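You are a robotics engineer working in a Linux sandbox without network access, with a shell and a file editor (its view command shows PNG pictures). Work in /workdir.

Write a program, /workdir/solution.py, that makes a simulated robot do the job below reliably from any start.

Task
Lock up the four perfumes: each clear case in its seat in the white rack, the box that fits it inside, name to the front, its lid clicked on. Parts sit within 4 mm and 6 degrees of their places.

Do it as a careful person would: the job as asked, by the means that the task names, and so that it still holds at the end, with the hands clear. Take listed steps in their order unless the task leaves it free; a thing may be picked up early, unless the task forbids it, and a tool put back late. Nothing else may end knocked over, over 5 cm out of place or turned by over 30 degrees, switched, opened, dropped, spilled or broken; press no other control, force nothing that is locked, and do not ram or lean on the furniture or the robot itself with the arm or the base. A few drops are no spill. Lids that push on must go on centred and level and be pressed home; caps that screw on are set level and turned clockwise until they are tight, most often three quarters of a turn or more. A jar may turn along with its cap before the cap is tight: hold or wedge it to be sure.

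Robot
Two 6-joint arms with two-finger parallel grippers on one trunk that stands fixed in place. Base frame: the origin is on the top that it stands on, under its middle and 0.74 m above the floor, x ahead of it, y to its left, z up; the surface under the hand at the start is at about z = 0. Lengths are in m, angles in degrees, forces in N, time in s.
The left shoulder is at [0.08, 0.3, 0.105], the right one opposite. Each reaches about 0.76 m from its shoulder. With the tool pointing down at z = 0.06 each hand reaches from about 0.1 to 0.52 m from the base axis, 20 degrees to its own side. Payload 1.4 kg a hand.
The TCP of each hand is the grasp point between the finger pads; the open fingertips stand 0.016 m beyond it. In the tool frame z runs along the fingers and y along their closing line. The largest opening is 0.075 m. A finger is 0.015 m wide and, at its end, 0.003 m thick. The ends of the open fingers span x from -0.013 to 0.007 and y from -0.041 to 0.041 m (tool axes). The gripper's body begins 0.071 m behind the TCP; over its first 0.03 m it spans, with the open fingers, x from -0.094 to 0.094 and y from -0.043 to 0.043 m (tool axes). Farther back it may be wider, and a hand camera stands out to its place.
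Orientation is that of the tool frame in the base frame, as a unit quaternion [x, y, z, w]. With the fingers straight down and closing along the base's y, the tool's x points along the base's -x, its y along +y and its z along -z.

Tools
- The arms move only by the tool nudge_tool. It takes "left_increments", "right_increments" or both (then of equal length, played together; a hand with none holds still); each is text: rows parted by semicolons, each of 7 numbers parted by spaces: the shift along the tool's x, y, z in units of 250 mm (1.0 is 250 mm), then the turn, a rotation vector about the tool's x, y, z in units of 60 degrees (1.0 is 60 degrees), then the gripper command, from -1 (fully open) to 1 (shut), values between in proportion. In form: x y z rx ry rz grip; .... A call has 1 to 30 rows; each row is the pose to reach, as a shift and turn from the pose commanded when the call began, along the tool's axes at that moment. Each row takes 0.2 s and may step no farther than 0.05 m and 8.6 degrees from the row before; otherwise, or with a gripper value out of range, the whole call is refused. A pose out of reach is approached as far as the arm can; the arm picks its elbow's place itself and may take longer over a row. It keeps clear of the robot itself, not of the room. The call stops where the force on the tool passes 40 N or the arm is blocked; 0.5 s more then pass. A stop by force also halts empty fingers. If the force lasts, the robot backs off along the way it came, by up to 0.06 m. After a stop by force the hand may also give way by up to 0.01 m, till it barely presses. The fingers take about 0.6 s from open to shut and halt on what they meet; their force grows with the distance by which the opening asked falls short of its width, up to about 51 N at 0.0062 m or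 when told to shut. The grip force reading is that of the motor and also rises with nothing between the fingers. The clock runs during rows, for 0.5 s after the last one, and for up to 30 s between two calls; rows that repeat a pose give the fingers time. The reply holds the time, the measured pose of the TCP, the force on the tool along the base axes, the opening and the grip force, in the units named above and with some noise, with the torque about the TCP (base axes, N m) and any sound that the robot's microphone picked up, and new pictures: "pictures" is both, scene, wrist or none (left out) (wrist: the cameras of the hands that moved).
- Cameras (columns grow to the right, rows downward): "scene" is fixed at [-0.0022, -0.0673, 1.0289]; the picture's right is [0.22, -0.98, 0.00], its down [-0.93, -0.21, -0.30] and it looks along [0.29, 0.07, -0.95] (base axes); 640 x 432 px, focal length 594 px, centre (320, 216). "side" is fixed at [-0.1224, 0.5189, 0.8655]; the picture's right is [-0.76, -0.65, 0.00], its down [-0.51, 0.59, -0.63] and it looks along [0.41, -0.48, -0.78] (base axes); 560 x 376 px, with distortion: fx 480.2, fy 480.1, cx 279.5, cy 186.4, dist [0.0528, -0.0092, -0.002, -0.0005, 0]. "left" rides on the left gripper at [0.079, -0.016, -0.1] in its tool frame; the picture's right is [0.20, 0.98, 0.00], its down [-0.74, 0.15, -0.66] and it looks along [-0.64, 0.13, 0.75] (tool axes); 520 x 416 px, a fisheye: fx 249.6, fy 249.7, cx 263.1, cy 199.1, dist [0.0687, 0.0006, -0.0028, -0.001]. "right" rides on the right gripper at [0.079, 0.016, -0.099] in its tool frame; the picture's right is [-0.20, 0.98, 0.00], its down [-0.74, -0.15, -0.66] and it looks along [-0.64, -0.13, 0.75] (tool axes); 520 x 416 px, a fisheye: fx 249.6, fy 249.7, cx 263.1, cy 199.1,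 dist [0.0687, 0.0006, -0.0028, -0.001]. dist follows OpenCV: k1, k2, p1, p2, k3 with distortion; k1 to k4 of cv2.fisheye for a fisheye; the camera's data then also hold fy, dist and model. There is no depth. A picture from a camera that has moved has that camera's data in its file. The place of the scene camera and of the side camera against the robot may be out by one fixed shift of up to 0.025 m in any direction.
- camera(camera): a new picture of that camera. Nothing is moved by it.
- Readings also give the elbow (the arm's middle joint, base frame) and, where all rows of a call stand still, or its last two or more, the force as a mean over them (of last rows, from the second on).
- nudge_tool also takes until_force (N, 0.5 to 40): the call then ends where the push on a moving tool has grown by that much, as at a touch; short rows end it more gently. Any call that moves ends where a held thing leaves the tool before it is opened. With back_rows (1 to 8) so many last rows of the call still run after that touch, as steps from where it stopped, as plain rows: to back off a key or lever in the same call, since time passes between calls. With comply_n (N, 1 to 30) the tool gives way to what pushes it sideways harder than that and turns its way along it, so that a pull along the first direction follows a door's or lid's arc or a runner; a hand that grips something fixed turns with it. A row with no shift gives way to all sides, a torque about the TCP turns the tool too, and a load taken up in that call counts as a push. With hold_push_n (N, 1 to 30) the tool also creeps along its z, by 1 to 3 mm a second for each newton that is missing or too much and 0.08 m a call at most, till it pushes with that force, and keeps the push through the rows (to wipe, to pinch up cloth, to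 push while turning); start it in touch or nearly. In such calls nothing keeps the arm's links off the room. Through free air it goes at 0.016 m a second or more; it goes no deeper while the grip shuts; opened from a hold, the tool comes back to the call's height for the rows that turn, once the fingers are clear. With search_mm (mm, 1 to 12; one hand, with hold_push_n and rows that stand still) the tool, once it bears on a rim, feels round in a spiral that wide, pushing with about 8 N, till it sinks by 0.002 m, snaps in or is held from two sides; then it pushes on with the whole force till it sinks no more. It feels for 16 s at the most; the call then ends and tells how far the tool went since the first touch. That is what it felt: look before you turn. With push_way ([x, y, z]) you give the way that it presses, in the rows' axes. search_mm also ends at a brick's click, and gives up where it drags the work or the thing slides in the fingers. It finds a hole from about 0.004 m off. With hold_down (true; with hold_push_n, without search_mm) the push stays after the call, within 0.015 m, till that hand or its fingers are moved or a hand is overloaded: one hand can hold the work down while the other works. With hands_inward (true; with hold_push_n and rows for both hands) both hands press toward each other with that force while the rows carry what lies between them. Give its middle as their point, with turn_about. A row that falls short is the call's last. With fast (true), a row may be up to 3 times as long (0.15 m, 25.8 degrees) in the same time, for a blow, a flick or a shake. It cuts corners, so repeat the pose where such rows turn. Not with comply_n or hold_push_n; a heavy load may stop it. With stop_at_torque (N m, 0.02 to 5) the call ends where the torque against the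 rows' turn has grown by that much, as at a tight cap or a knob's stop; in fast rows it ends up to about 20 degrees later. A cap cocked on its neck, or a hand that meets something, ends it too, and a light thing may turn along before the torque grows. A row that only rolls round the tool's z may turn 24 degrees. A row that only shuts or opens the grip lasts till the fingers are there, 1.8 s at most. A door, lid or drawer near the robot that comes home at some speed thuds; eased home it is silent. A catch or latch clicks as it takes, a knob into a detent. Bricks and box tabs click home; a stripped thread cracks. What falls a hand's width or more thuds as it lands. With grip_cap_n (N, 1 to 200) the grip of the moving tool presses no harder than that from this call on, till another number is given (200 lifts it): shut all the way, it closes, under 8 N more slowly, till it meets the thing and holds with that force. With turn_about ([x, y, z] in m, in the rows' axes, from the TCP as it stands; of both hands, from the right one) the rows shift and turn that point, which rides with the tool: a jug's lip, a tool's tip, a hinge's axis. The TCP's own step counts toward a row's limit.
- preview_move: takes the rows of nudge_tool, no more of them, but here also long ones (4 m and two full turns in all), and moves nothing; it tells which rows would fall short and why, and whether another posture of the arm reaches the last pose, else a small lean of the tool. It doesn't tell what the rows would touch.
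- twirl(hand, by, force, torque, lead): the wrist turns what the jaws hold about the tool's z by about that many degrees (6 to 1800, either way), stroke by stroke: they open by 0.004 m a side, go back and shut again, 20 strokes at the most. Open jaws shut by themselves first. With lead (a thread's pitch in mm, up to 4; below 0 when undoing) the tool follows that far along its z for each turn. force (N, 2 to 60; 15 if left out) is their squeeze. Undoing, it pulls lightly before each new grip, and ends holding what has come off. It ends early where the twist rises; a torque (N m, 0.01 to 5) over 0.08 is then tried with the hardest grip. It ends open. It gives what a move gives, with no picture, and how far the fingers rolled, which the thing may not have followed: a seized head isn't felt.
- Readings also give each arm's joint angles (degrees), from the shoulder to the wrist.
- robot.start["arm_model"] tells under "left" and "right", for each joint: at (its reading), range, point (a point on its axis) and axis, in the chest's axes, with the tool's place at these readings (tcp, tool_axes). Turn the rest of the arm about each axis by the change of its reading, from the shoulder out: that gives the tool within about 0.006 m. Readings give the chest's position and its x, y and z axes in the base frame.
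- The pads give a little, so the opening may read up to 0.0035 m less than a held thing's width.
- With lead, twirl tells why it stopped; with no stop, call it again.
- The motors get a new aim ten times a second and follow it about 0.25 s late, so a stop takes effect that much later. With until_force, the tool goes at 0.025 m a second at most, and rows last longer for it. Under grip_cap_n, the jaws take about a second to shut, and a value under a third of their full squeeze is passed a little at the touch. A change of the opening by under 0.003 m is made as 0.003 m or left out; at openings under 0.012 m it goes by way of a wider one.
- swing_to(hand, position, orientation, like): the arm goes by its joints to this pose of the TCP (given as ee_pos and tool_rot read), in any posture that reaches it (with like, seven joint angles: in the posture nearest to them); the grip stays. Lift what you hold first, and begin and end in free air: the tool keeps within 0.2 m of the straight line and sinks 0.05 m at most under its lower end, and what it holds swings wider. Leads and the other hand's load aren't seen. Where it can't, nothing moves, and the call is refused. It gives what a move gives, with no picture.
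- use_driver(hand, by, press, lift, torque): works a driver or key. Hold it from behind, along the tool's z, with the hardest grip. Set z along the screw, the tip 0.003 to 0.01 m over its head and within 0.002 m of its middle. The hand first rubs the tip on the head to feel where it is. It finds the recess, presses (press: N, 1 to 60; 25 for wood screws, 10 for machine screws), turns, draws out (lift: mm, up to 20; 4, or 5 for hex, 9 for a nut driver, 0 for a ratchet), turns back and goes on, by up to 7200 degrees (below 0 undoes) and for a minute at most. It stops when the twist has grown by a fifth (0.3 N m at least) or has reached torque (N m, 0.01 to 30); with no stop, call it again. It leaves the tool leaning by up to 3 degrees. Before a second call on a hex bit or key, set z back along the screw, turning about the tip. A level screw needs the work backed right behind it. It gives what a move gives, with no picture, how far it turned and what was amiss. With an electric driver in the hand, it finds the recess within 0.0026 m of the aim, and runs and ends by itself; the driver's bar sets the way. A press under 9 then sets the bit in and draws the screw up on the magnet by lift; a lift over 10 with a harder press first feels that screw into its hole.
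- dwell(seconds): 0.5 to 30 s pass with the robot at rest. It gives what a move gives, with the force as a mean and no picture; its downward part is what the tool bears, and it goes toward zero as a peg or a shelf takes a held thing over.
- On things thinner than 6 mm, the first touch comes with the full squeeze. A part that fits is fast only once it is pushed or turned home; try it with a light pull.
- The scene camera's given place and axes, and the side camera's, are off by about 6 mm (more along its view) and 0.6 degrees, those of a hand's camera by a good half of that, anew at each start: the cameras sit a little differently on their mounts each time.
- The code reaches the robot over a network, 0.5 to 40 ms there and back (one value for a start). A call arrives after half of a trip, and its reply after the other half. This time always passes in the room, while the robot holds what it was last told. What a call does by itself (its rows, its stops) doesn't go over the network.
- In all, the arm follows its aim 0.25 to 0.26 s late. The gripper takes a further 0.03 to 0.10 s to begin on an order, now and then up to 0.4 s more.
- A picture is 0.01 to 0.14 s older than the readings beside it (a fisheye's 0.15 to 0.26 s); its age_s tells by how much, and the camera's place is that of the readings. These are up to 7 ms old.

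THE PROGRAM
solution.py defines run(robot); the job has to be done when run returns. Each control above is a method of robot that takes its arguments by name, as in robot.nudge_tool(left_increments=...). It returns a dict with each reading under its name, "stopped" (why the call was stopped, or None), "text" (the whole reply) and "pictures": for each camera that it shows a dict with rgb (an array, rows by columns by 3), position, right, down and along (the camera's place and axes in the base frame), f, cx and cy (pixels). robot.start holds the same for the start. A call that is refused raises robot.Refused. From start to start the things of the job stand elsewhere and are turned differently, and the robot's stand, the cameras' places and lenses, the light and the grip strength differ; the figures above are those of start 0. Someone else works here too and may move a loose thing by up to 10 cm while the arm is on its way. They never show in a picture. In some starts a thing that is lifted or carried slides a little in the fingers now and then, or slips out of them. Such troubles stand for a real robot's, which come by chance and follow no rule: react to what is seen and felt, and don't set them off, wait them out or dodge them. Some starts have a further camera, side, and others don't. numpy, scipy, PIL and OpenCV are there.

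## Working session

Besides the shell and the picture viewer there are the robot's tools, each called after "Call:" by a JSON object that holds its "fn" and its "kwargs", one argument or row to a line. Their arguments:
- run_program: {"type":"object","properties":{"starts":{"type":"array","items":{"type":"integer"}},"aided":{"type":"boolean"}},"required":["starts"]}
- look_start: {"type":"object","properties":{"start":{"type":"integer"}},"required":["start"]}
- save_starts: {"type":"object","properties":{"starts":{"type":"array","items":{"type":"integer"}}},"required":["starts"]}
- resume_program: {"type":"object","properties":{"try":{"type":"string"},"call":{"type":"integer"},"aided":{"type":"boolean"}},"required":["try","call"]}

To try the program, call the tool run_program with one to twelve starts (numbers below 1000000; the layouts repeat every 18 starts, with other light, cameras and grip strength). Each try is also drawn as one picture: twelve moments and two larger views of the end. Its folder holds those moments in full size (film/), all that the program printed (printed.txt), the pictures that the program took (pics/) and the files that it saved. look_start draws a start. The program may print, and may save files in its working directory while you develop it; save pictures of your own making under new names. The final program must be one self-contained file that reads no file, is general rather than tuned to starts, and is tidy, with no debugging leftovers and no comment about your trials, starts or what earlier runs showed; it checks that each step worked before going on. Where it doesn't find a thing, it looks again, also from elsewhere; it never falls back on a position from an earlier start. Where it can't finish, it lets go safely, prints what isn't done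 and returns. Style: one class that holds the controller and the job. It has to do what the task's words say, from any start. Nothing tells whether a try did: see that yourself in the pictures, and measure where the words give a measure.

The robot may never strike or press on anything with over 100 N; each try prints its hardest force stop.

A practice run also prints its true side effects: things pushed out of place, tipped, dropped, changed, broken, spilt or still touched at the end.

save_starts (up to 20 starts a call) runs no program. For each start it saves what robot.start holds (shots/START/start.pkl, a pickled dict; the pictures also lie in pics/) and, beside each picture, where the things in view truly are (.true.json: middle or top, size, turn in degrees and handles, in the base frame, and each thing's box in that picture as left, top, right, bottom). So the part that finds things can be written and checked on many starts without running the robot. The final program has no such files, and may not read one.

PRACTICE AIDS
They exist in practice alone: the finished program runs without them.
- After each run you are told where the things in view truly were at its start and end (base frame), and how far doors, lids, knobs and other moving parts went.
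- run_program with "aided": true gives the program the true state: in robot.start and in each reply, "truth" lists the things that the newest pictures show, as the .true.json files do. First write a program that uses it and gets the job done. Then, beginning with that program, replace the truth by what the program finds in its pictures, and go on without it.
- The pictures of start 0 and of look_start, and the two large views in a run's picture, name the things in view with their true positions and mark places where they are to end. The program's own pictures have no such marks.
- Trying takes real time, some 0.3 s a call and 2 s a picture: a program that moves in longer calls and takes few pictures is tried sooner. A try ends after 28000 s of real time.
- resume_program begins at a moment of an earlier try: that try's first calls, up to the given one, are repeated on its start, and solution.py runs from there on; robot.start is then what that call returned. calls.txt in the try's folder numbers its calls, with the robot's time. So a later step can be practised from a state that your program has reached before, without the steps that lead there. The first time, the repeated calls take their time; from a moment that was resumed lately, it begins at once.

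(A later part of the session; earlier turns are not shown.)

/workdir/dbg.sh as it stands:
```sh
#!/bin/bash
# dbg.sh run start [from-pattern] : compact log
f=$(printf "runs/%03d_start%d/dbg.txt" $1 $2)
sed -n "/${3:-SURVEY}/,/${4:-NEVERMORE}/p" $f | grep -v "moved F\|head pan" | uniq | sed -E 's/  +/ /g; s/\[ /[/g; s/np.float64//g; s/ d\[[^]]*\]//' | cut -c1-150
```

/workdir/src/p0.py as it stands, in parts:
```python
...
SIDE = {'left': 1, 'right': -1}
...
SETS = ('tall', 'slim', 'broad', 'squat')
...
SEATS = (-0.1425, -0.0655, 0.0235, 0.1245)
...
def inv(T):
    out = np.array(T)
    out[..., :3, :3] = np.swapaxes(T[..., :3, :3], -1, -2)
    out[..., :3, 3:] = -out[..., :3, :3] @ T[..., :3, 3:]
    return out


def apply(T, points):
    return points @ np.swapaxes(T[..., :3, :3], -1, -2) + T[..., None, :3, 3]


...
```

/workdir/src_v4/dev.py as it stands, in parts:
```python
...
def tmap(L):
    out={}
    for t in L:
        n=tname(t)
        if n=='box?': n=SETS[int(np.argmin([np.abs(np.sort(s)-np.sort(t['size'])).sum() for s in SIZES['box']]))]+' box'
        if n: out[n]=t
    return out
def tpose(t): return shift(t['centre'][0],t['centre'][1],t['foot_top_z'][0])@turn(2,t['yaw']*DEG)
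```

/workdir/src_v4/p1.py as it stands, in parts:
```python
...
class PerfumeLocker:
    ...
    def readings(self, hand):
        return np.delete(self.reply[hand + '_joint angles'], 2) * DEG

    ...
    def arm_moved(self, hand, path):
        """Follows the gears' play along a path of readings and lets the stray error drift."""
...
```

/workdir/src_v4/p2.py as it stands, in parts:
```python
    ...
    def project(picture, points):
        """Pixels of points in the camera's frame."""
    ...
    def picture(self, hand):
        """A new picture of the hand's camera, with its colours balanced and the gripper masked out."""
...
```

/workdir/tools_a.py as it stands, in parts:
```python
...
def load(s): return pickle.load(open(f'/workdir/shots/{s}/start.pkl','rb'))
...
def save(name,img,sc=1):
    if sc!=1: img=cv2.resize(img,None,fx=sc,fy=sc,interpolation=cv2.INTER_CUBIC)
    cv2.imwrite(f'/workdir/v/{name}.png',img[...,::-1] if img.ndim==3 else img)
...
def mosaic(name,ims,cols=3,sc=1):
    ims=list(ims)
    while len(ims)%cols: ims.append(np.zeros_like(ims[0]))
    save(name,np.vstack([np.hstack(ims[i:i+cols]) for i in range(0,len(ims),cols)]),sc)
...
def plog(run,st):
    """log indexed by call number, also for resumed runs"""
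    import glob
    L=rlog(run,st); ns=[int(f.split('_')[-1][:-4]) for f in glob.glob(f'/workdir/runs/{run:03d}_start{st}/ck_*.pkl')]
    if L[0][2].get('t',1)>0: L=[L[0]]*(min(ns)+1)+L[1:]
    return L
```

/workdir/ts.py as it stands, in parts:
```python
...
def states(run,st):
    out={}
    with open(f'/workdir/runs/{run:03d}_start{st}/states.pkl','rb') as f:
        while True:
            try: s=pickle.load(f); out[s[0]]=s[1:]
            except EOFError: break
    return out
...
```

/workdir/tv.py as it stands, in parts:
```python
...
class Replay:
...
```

View /workdir/v/m0.png

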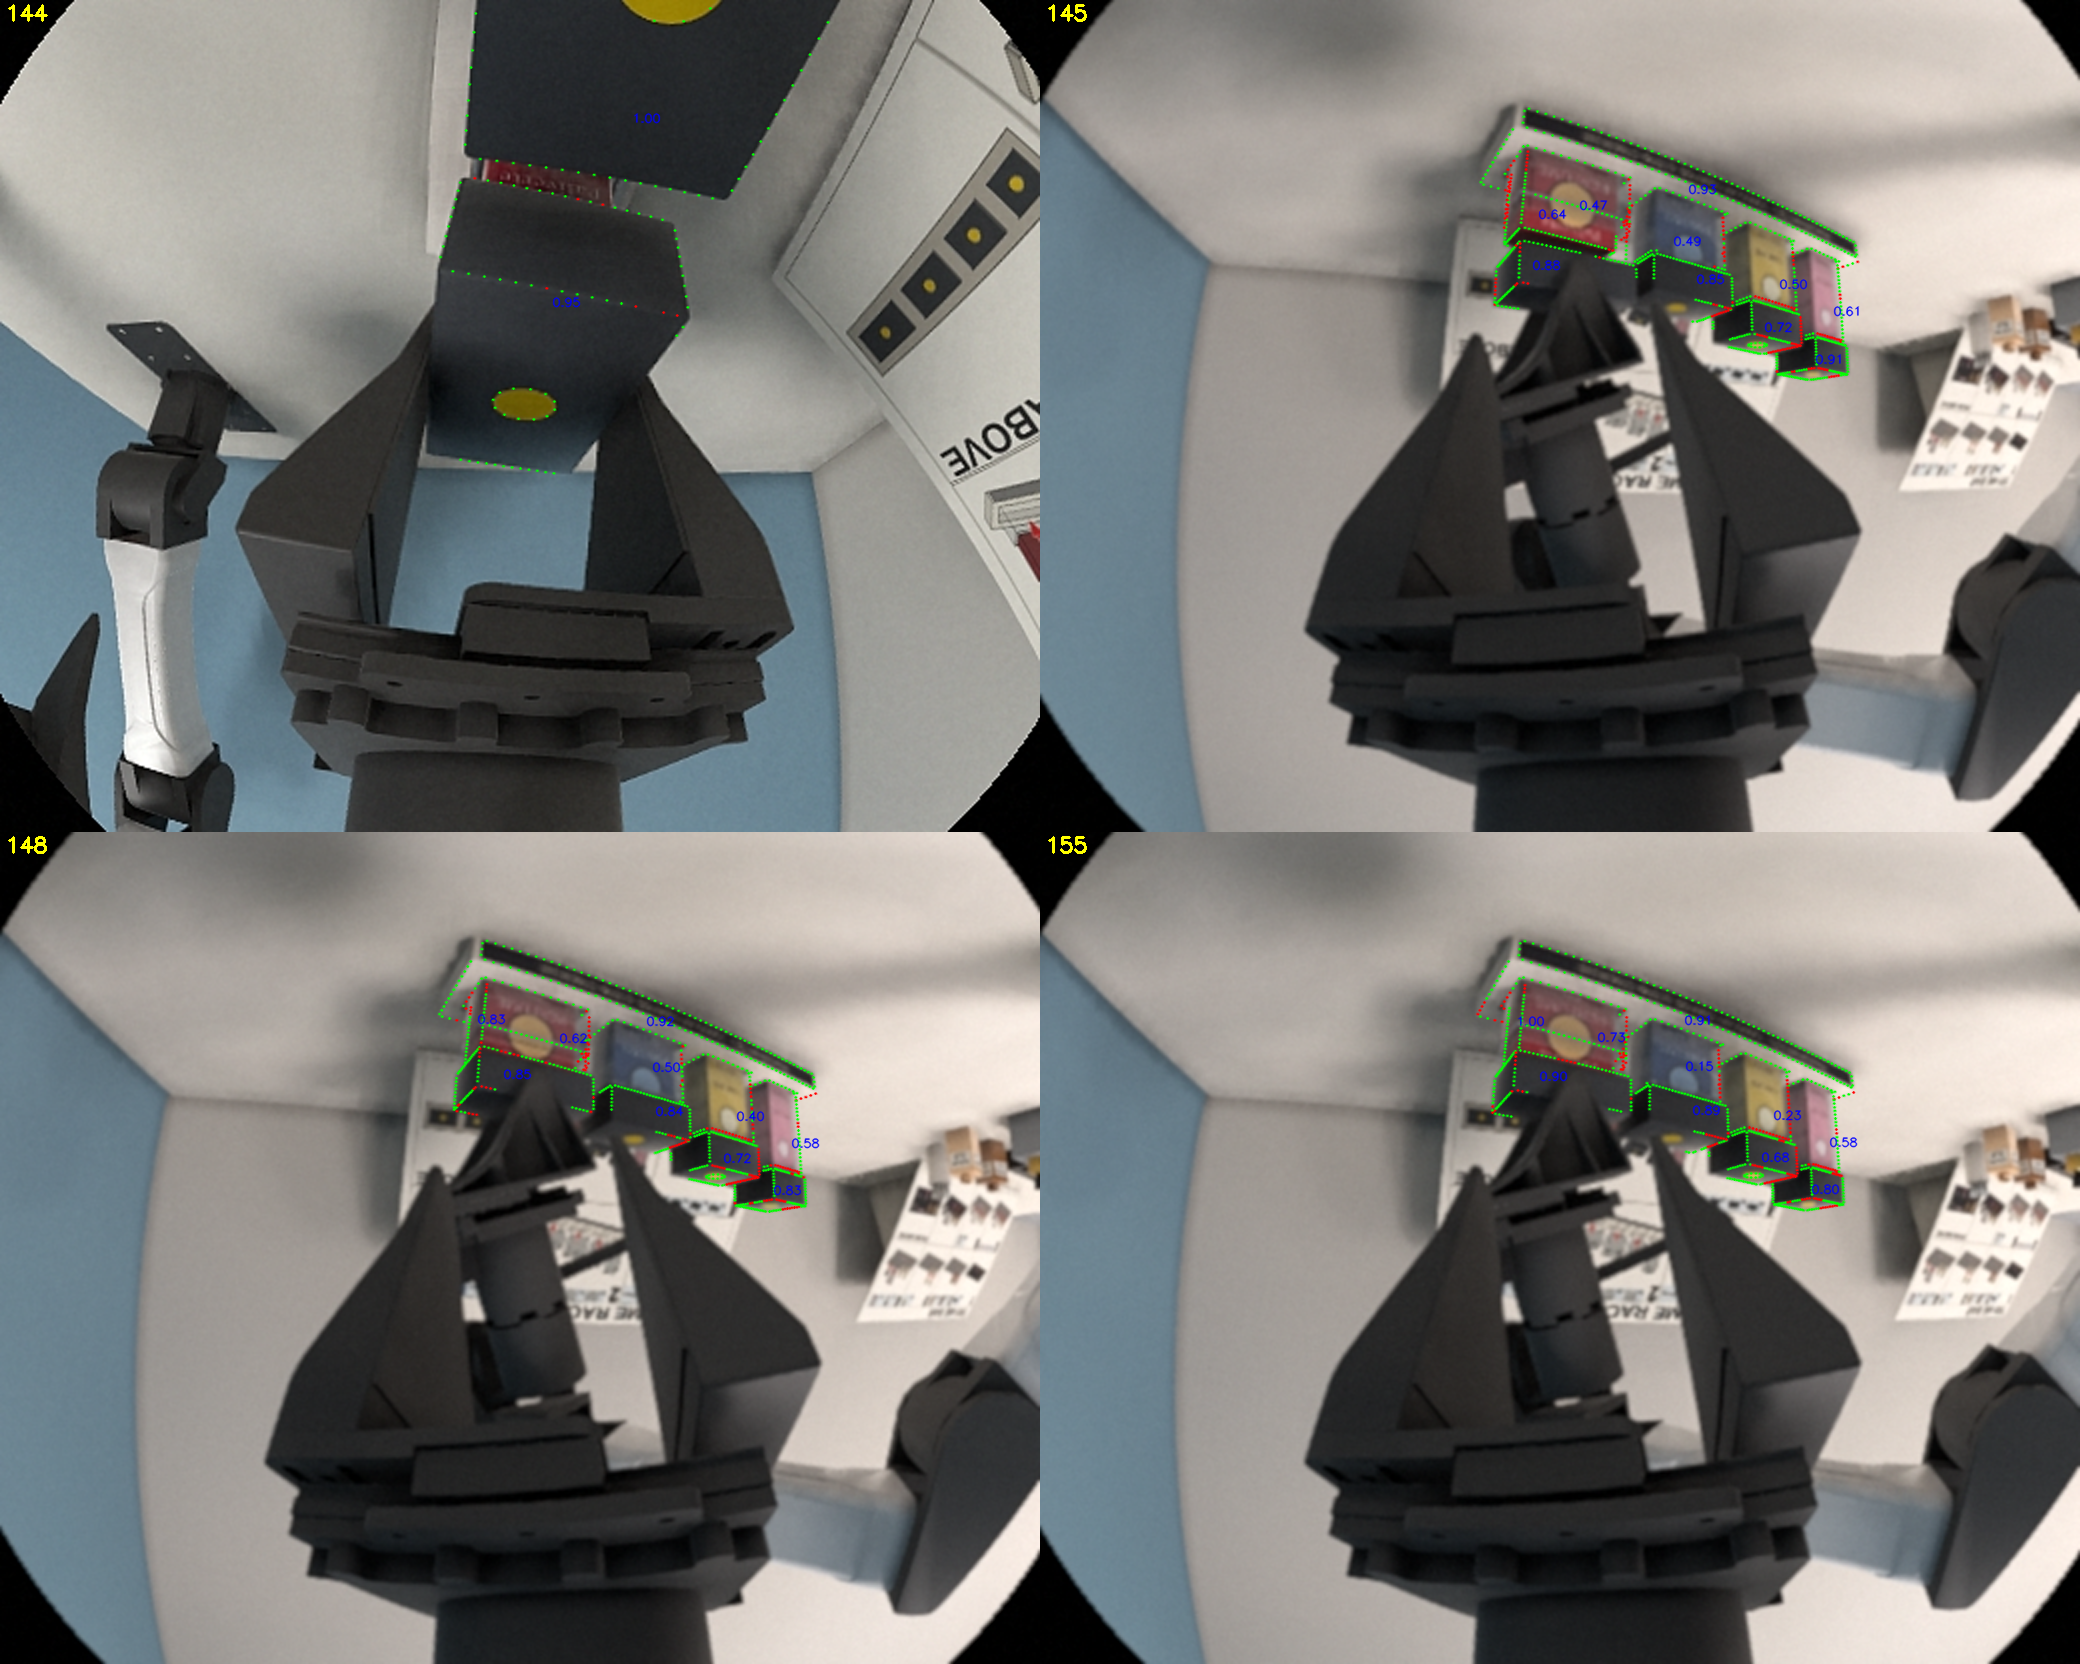

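```bash
cd /workdir; export OMP_NUM_THREADS=1 OPENBLAS_NUM_THREADS=1; cat > t51.py <<'EOF'
# error of seated cases' estimates (top, in the rack's frame) over all pictures
from ts import *
import glob
rows=[]
for d in sorted(glob.glob(sys.argv[1])):
    run,st=int(d[5:8]),int(d.split('start')[1]); S=states(run,st); L=plog(run,st); TR={}; i=0; last={}
    for k in sorted(S):
        n,D,sl=S[k]
        for nm,kw,r in L[i:n+1]: TR.update(tmap(r.get('truth',[])))
        i=n+1
        for j,s in enumerate(SETS):
            c=s+' case'; t=D['things'][c]
            if t.parent!='rack' or not t.done or c not in TR or TR[c]['tilt']>1: continue
            e=D['mean'][c][:2,3]-[SEATS[j],0]; tr=(inv(tpose(TR['rack']))@[*TR[c]['centre'],1])[:2]-[SEATS[j],0]
            if sl[0][:3]==s[:3] and sl[0].split()[1]!='case' and D['things'][sl[0]].parent in SIDE: rows.append((sl[0].endswith('lid'),*e*1000,*tr*1000))
            if c in last and np.abs(e-last[c]).max()>.001 and np.abs(e-tr).max()>.002: print(run,st,'before pic',k,c,last[c]*1000,'->',e*1000,'true',tr*1000,'watched',pk)
            last[c]=e
        pk=sl
R=np.array(rows)
for lid in (0,1):
    r=R[R[:,0]==lid]; e,t=r[:,1:3],r[:,3:5]
    for nm,x in (('est',e),('zero',0*e),('clip1.25',np.clip(e,-1.25,1.25)),('half',e/2),('clip.8',np.clip(e,-.8,.8))):
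        print('lid' if lid else 'box',nm,len(r),'rms %.2f %.2f'%tuple(np.sqrt(((x-t)**2).mean(0))),'p95 %.2f'%np.percentile(np.abs(x-t).max(1),95),'max %.2f'%np.abs(x-t).max())
    print(' true range',np.percentile(t,[1,50,99],axis=0).T.ravel())
EOF
python3 t51.py 'runs/02[03]_*'; ./dbg.sh 23 1008 'FOUND squat box' 'PLAN tall lid' | cut -c1-140 | tail -14
```

```text
20 110 before pic 119 squat case [0.4 0. ] -> [3.8 0.4] true [ 1.5 -1.2] watched ['squat lid']
23 1000 before pic 215 broad case [ 0.9 -1. ] -> [4.9 3.7] true [ 0.6 -0.3] watched ['broad case']
23 1000 before pic 228 broad case [5.  3.7] -> [3.3 1.9] true [ 0.6 -0.3] watched ['broad lid']
23 1000 before pic 302 broad case [ 1.4 -0.8] -> [5.8 5.3] true [ 0.6 -0.3] watched ['broad case']
23 1000 before pic 342 broad case [5.5 4.8] -> [3.8 5.3] true [0.5 0.7] watched ['broad case']
23 1000 before pic 343 broad case [3.8 5.3] -> [1.4 2.9] true [0.5 0.7] watched ['broad case']
23 1000 before pic 362 broad case [1.4 2.9] -> [ 4.3 -3.3] true [0.5 0.7] watched ['broad case']
23 1000 before pic 368 broad case [ 4.5 -3. ] -> [ 1.8 -2.7] true [0.5 0.7] watched ['broad lid']
23 1000 before pic 436 broad case [ 0.7 -0.5] -> [2.8 0.5] true [0.5 0.7] watched ['broad case']
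23 1000 before pic 474 broad case [ 1.1 -0.4] -> [2.7 1.2] true [0.5 0.7] watched ['broad case']
23 1008 before pic 90 broad case [0.6 1.5] -> [0.4 2.8] true [ 1.  -0.3] watched ['squat box']
23 1008 before pic 95 squat case [-0.8 -0.4] -> [-3.5 -0.3] true [0.6 0.9] watched ['squat box']
23 1008 before pic 179 squat case [-1.8 -0.3] -> [-4.9  5.4] true [0.6 0.9] watched ['squat case']
23 1008 before pic 181 squat case [-4.9  4.5] -> [-6.4  3.6] true [0.6 0.9] watched ['squat lid']
23 1008 before pic 200 squat case [-6.4  3.8] -> [-8.8  4.7] true [0.6 0.9] watched ['squat lid']
23 1008 before pic 216 squat case [-8.9  3.6] -> [-7.8  4. ] true [0.6 0.9] watched ['squat lid']
23 1008 before pic 249 squat case [-7.8  3.5] -> [-4.8  0.5] true [0.6 0.9] watched ['squat case']
23 1008 before pic 298 squat case [-6.4  1.1] -> [-3.7  1.4] true [0.4 1.9] watched ['squat lid']
box est 494 rms 0.52 0.88 p95 1.70 max 2.18
box zero 494 rms 0.70 1.03 p95 1.99 max 2.55
box clip1.25 494 rms 0.52 0.88 p95 1.70 max 2.18
box half 494 rms 0.55 0.92 p95 1.70 max 2.34
box clip.8 494 rms 0.51 0.88 p95 1.70 max 2.18
 true range [-1.4 -0.5  0.6 -2.5 -0.2  1.7]
lid est 1036 rms 2.93 1.71 p95 7.21 max 10.50
lid zero 1036 rms 0.74 0.95 p95 1.87 max 2.99
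lid clip1.25 1036 rms 0.87 0.99 p95 1.93 max 2.86
lid half 1036 rms 1.57 1.10 p95 3.83 max 5.56
lid clip.8 1036 rms 0.69 0.89 p95 1.61 max 2.56
 true range [-1.4  0.5  1.6 -2.  -0.2  1.9]
[337 824s] FOUND squat box [438.4 -210.3 35.3] up1.0 done False TRUE [0.434, -0.204, 0.035] 0
[337 824s] PLAN squat box right w34 t10 half0 at [438.8 -210.5 0.3] up1.0 
[340 832s] pic 88 r rack:88/42 sqc:90/63 *sqb:91/112
[342 838s] grip 33.8 f19.7 centre 2.3
[344 839s] pic 89 r rack:88/78 sqc:71/100 *sqb:100/64
[347 847s] pic 90 r rack:85/56 sqc:76/78 *sqb:100/64 EST[-1.8 0.1 73.6] TRUE[3. 0.5 75. ] y0 t3/0
[348 847s] pic 91 l rack:87/236 sqc:60/91! *sqb:79/87 EST[-2.2 0.1 74.4] TRUE[3. 0.5 75. ] y0 t3/0
[350 853s] settle [2.1 2. ] -> [0.5 0.1 -0.2 0.1 0.1] n 1 h 8.9
[351 853s] pic 92 r rack:77/57 sqc:64/77! *sqb:90/64 EST[-0.4 0. 64.1] TRUE[1. 0.2 65. ] y-1 t1/0
[352 853s] pic 93 l rack:84/236 sqc:62/66! *sqb:86/90 EST[-0.3 -0.1 64.2] TRUE[1. 0.2 65. ] y-1 t1/0
[352 853s] settle [0.2 0.3] -> [0.2 0.3 0. 0.2 0.2] n 0 h 8.2
[358 866s] pic 94 r rack:69/73 sqc:77/66 *sqb:78/75 EST[-5.9 1.2 -0. ] TRUE[1.4 -1.8 0. ] y0 t0/0
[358 866s] PLAN tall lid left w51 t20 half0 at [262.8 -37.1 0. ] up1.0 
```

```bash
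cd /workdir; export OMP_NUM_THREADS=1 OPENBLAS_NUM_THREADS=1
cat > t52.py <<'EOF'
# fingertips from the survey pictures
from ts import *
import glob,re
TIP=np.array([0.007,.039,.016]); rows=[]; ims=[]
def tips_seen(P,pics,arm,mode):
    st=np.array([p.rgb.max(2) for p in pics]); g=np.sort(st,0)[mode]
    g=cv2.resize(g,None,fx=4,fy=4,interpolation=cv2.INTER_CUBIC); tips=TIP*[[1,-1,1],[1,1,1]]; got=[]
    for (u,v) in P.project(pics[0],apply(inv(arm.camera),tips)):
        x0,y0=int((u-20)*4),int((v-20)*4); w=g[y0:y0+200,x0:x0+160]; ys,xs=np.nonzero(w<np.mean(np.percentile(w,[3,70]))); top=ys<=ys.min()+7
        got.append(((xs[top].mean()+x0+.5)/4-.5,(ys.min()+y0+.5)/4-.5))
        if mode==-2 and len(ims)<32: ims.append(np.dstack([np.clip(w*200,0,255).astype(np.uint8)]*3))
    return tips,np.array(got)
from scipy.optimize import least_squares
for d in sorted(glob.glob('runs/01[6789]_*')+glob.glob('runs/02[03]_*')):
    run,st=int(d[5:8]),int(d.split('start')[1]); L=[]
    with open(d+'/log.pkl','rb') as f:
        while len(L)<40: L.append(pickle.load(f))
    if L[0][2]['t']>0: continue
    R=Replay(L); P=PerfumeLocker(R); pics=[]
    for i,(n,k,r) in enumerate(L):
        R.i=i
        if len(pics)>=12: break
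        if n=='nudge_tool':
            P.reply=r
            for h in SIDE: P.arm_moved(h,[P.readings(h)])
        if n=='camera': pics.append(P.picture(k['camera']))
    txt=open(d+'/dbg.txt').read()
    for h in SIDE:
        ps=[p for p in pics if p.hand==h]; arm=P.arms[h]; row=[run,st,SIDE[h]]
        for mode in (-1,-2,-3):
            tips,got=tips_seen(P,ps,arm,mode)
            r=least_squares(lambda d:(P.project(ps[0],apply(inv(arm.camera),tips+d/1000))-got).ravel(),np.zeros(3)); row+=[*r.x,np.abs(r.fun).max()]
        cs=sorted(int(f.split('_')[-1][:-4]) for f in glob.glob(d+'/ck_*')); D=pickle.load(open(d+'/ck_%d.pkl'%cs[-1],'rb'))[1]
        rows.append(row+[getattr(D['arms'][h],'centre',np.nan)*1000])
R=np.array(rows); np.save('v/tips.npy',R)
for m in range(3):
    x=R[:,3+4*m:7+4*m]; print(m,'mean',x.mean(0),'sd',x.std(0),'max res',np.sort(x[:,3])[-4:],'y-centre sd %.2f mean %.2f'%(np.nanstd(x[:,1]-R[:,-1]),np.nanmean(x[:,1]-R[:,-1])),'left',x[R[:,2]>0].mean(0),'right',x[R[:,2]<0].mean(0))
print('mode diff',np.abs(R[:,3:6]-R[:,7:10]).max(0),np.abs(R[:,11:14]-R[:,7:10]).max(0),np.abs(R[:,3:6]-R[:,7:10]).std(0))
print(R[R[:,0]==23][:,[1,2,7,8,9,10,-1]]); mosaic('m0',ims,8)
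EOF
python3 t52.py; grep -h -B4 "RECHECK" runs/019*/dbg.txt runs/020*/dbg.txt runs/023_start100[1-79]/dbg.txt runs/023_start203/dbg.txt runs/023_start1010/dbg.txt| grep -v view | sed -E 's/ d\[[^]]*\]//; s/  +/ /g' | cut -c1-130
```

```text
0 mean [-1.   0.1 -1.8  0.4] sd [3.1 2.4 3.9 0.8] max res [0.7 0.8 0.8 7.5] y-centre sd 0.93 mean 0.10 left [-1.4 -0.2 -1.4  0.2] right [-0.6  0.5 -2.1  0.5]
1 mean [-1.2  0.2 -1.2  0.6] sd [3.4 2.5 4.9 1.5] max res [0.8 7.5 8.9 9.6] y-centre sd 1.09 mean 0.18 left [-1.4 -0.2 -1.5  0.2] right [-1.   0.6 -1.   0.9]
2 mean [-1.2  0.4  0.   1.7] sd [4.3 2.4 7.3 3.3] max res [10.9 11.  11.6 11.9] y-centre sd 1.48 mean 0.39 left [-0.8 -0.2 -1.3  1.4] right [-1.6  1.   1.3  2.1]
mode diff [ 9.1  4.8 24.7] [13.6  5.5 33. ] [1.2 0.6 3.4]
[[1000.     1.    -3.1    0.1    2.9    0.3    0.7]
 [1000.    -1.     2.5    0.9    1.     0.3    0.3]
 [1001.     1.    -1.     3.4   -4.1    0.1    3.8]
 [1001.    -1.     2.     2.1   -6.8    0.1    1.8]
 [1002.     1.    -8.3    3.    13.5    0.2    3.4]
 [1002.    -1.     0.3    1.6   -6.5    0.3    1.2]
 [1003.     1.    -3.5   -1.    -1.8    0.4   -0.3]
 [1003.    -1.    -0.4    3.    -3.5    0.3    2.6]
 [1004.     1.    -0.4    1.9   -4.     0.     2.3]
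 [1004.    -1.     0.4    1.5   -1.4    0.5    1.2]
 [1005.     1.    -2.8    2.1   -0.     0.2    2.6]
 [1005.    -1.     4.1   -2.6  -10.     0.6   -3.6]
 [1006.     1.    -0.4    2.7    0.6    0.5    3.1]
 [1006.    -1.    -4.1   -2.9    0.2    0.3   -3.5]
 [1007.     1.     1.4   -1.7   -6.6    0.1   -1.4]
 [1007.    -1.    -0.2   -1.7    0.2    0.6   -2.1]
 [1008.     1.     1.1   -1.4   -0.6    0.2   -1.1]
 [1008.    -1.     1.7    2.6   -0.6    0.2    2. ]
 [1009.     1.     0.4    1.1   -2.7    0.     1.5]
 [1009.    -1.     1.7   -3.5   -6.6    0.6   -3.9]
 [1010.     1.     1.8   -2.4   -5.1    0.4   -2.1]
 [1010.    -1.     0.8    0.5   -3.3    0.1   -0.4]
 [ 203.     1.    -2.     0.6   -2.     0.1    1.1]
 [ 203.    -1.    -9.7    6.6   20.6    9.6    1.3]]
[258 587s] pic 69 r rack:92/68 sqc:58/53! *sqb:32/59! EST[-0. 0. -0.] TRUE[2. 1. 0.] y1 t11/11
[261 597s] pic 70 l rack:88/77 sqc:30/43! *sqb:55/43 EST[-1.2 -0.3 -0. ] TRUE[2. 1. 0.] y1 t11/11
[261 597s] RECHECK squat box True True
```

View /workdir/v/m0.png

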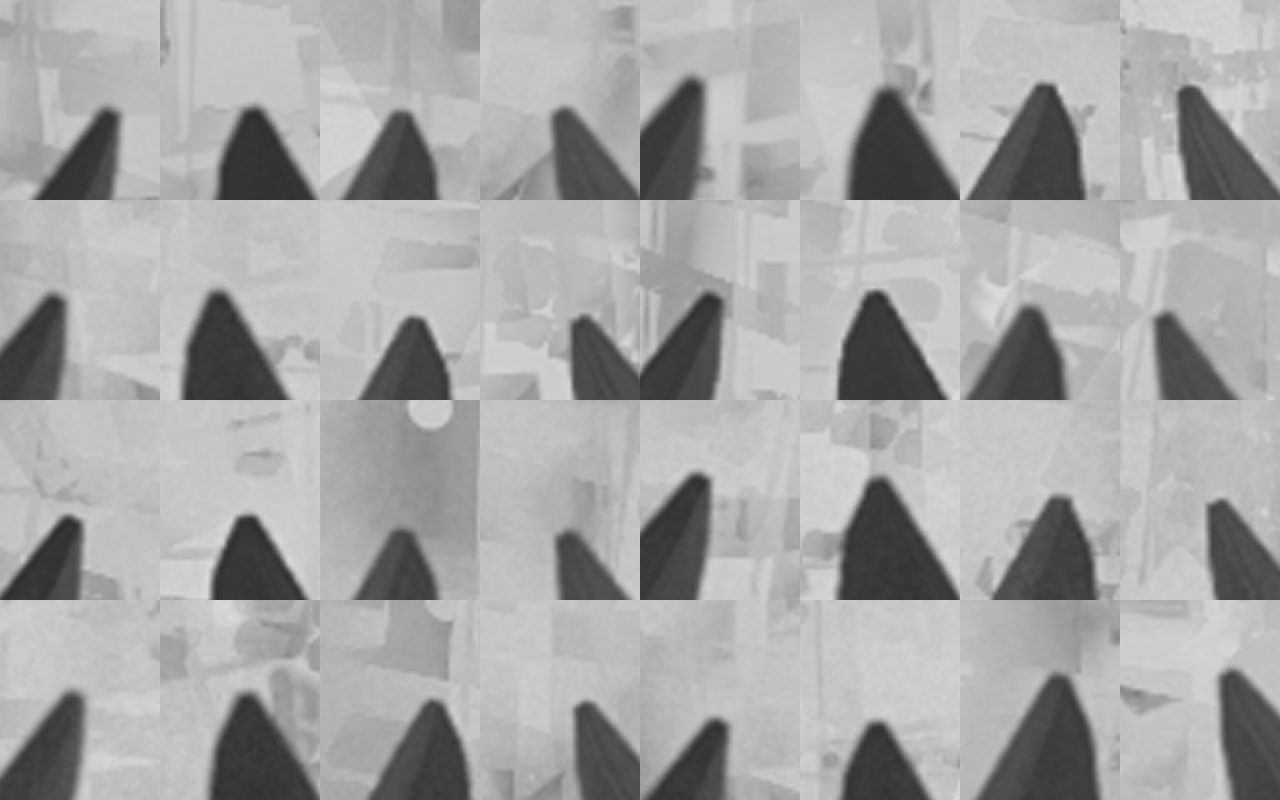

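```bash
cd /workdir; ls; wc -l src/*; cat build.py
```

```text
ak.py
ba.py
build.py
dbg.sh
e50.py
ed.py
ex1.py
ex2.py
faces.pkl
final_v1.py
fit4.pkl
fit4b0.pkl
fit4b1.pkl
kin.py
pics
plan.txt
racks.pkl
rec.py
resume.txt
rp.py
runs
shots
solution.py
src
src_v1
src_v2
src_v3
src_v4
start0
t1.py
t10.py
t11.py
t12.py
t13.py
t14.py
t15.py
t16.py
t17.py
t18.py
t19.py
t2.py
t20.py
t21.py
t22.py
t23.py
t24.py
t25.py
t26.py
t27.py
t28.py
t29.py
t3.py
t30.py
t31.py
t32.py
t33.py
t34.py
t35.py
t36.py
t37.py
t38.py
t39.py
t4.py
t40.py
t41.py
t42.py
t43.py
t44.py
t5.py
t50.py
t51.py
t52.py
t6.py
t7.py
t8.py
t9.py
tc.py
td.py
te.py
tk.py
tk_drop.txt
tk_move.txt
tools_a.py
tp.py
tq.py
tr.py
ts.py
ts2.py
ts3.py
tt.py
tu.py
tv.py
v
vis0.py
    17 src/dev.py
    86 src/dev2.py
    21 src/dev3.py
    21 src/ex3.py
    46 src/ex4.py
    34 src/ex5.py
    19 src/ex6.py
   177 src/p0.py
   168 src/p1.py
   260 src/p2.py
   303 src/p2b.py
   306 src/p3.py
   142 src/p4.py
   356 src/p5.py
   182 src/p5x.py
    18 src/rec.py
  2156 total
import sys
parts=sys.argv[1].split(','); out=sys.argv[2] if len(sys.argv)>2 else '/workdir/solution.py'
open(out,'w').write(''.join(open(f'/workdir/src/{p}.py').read() for p in parts))
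```

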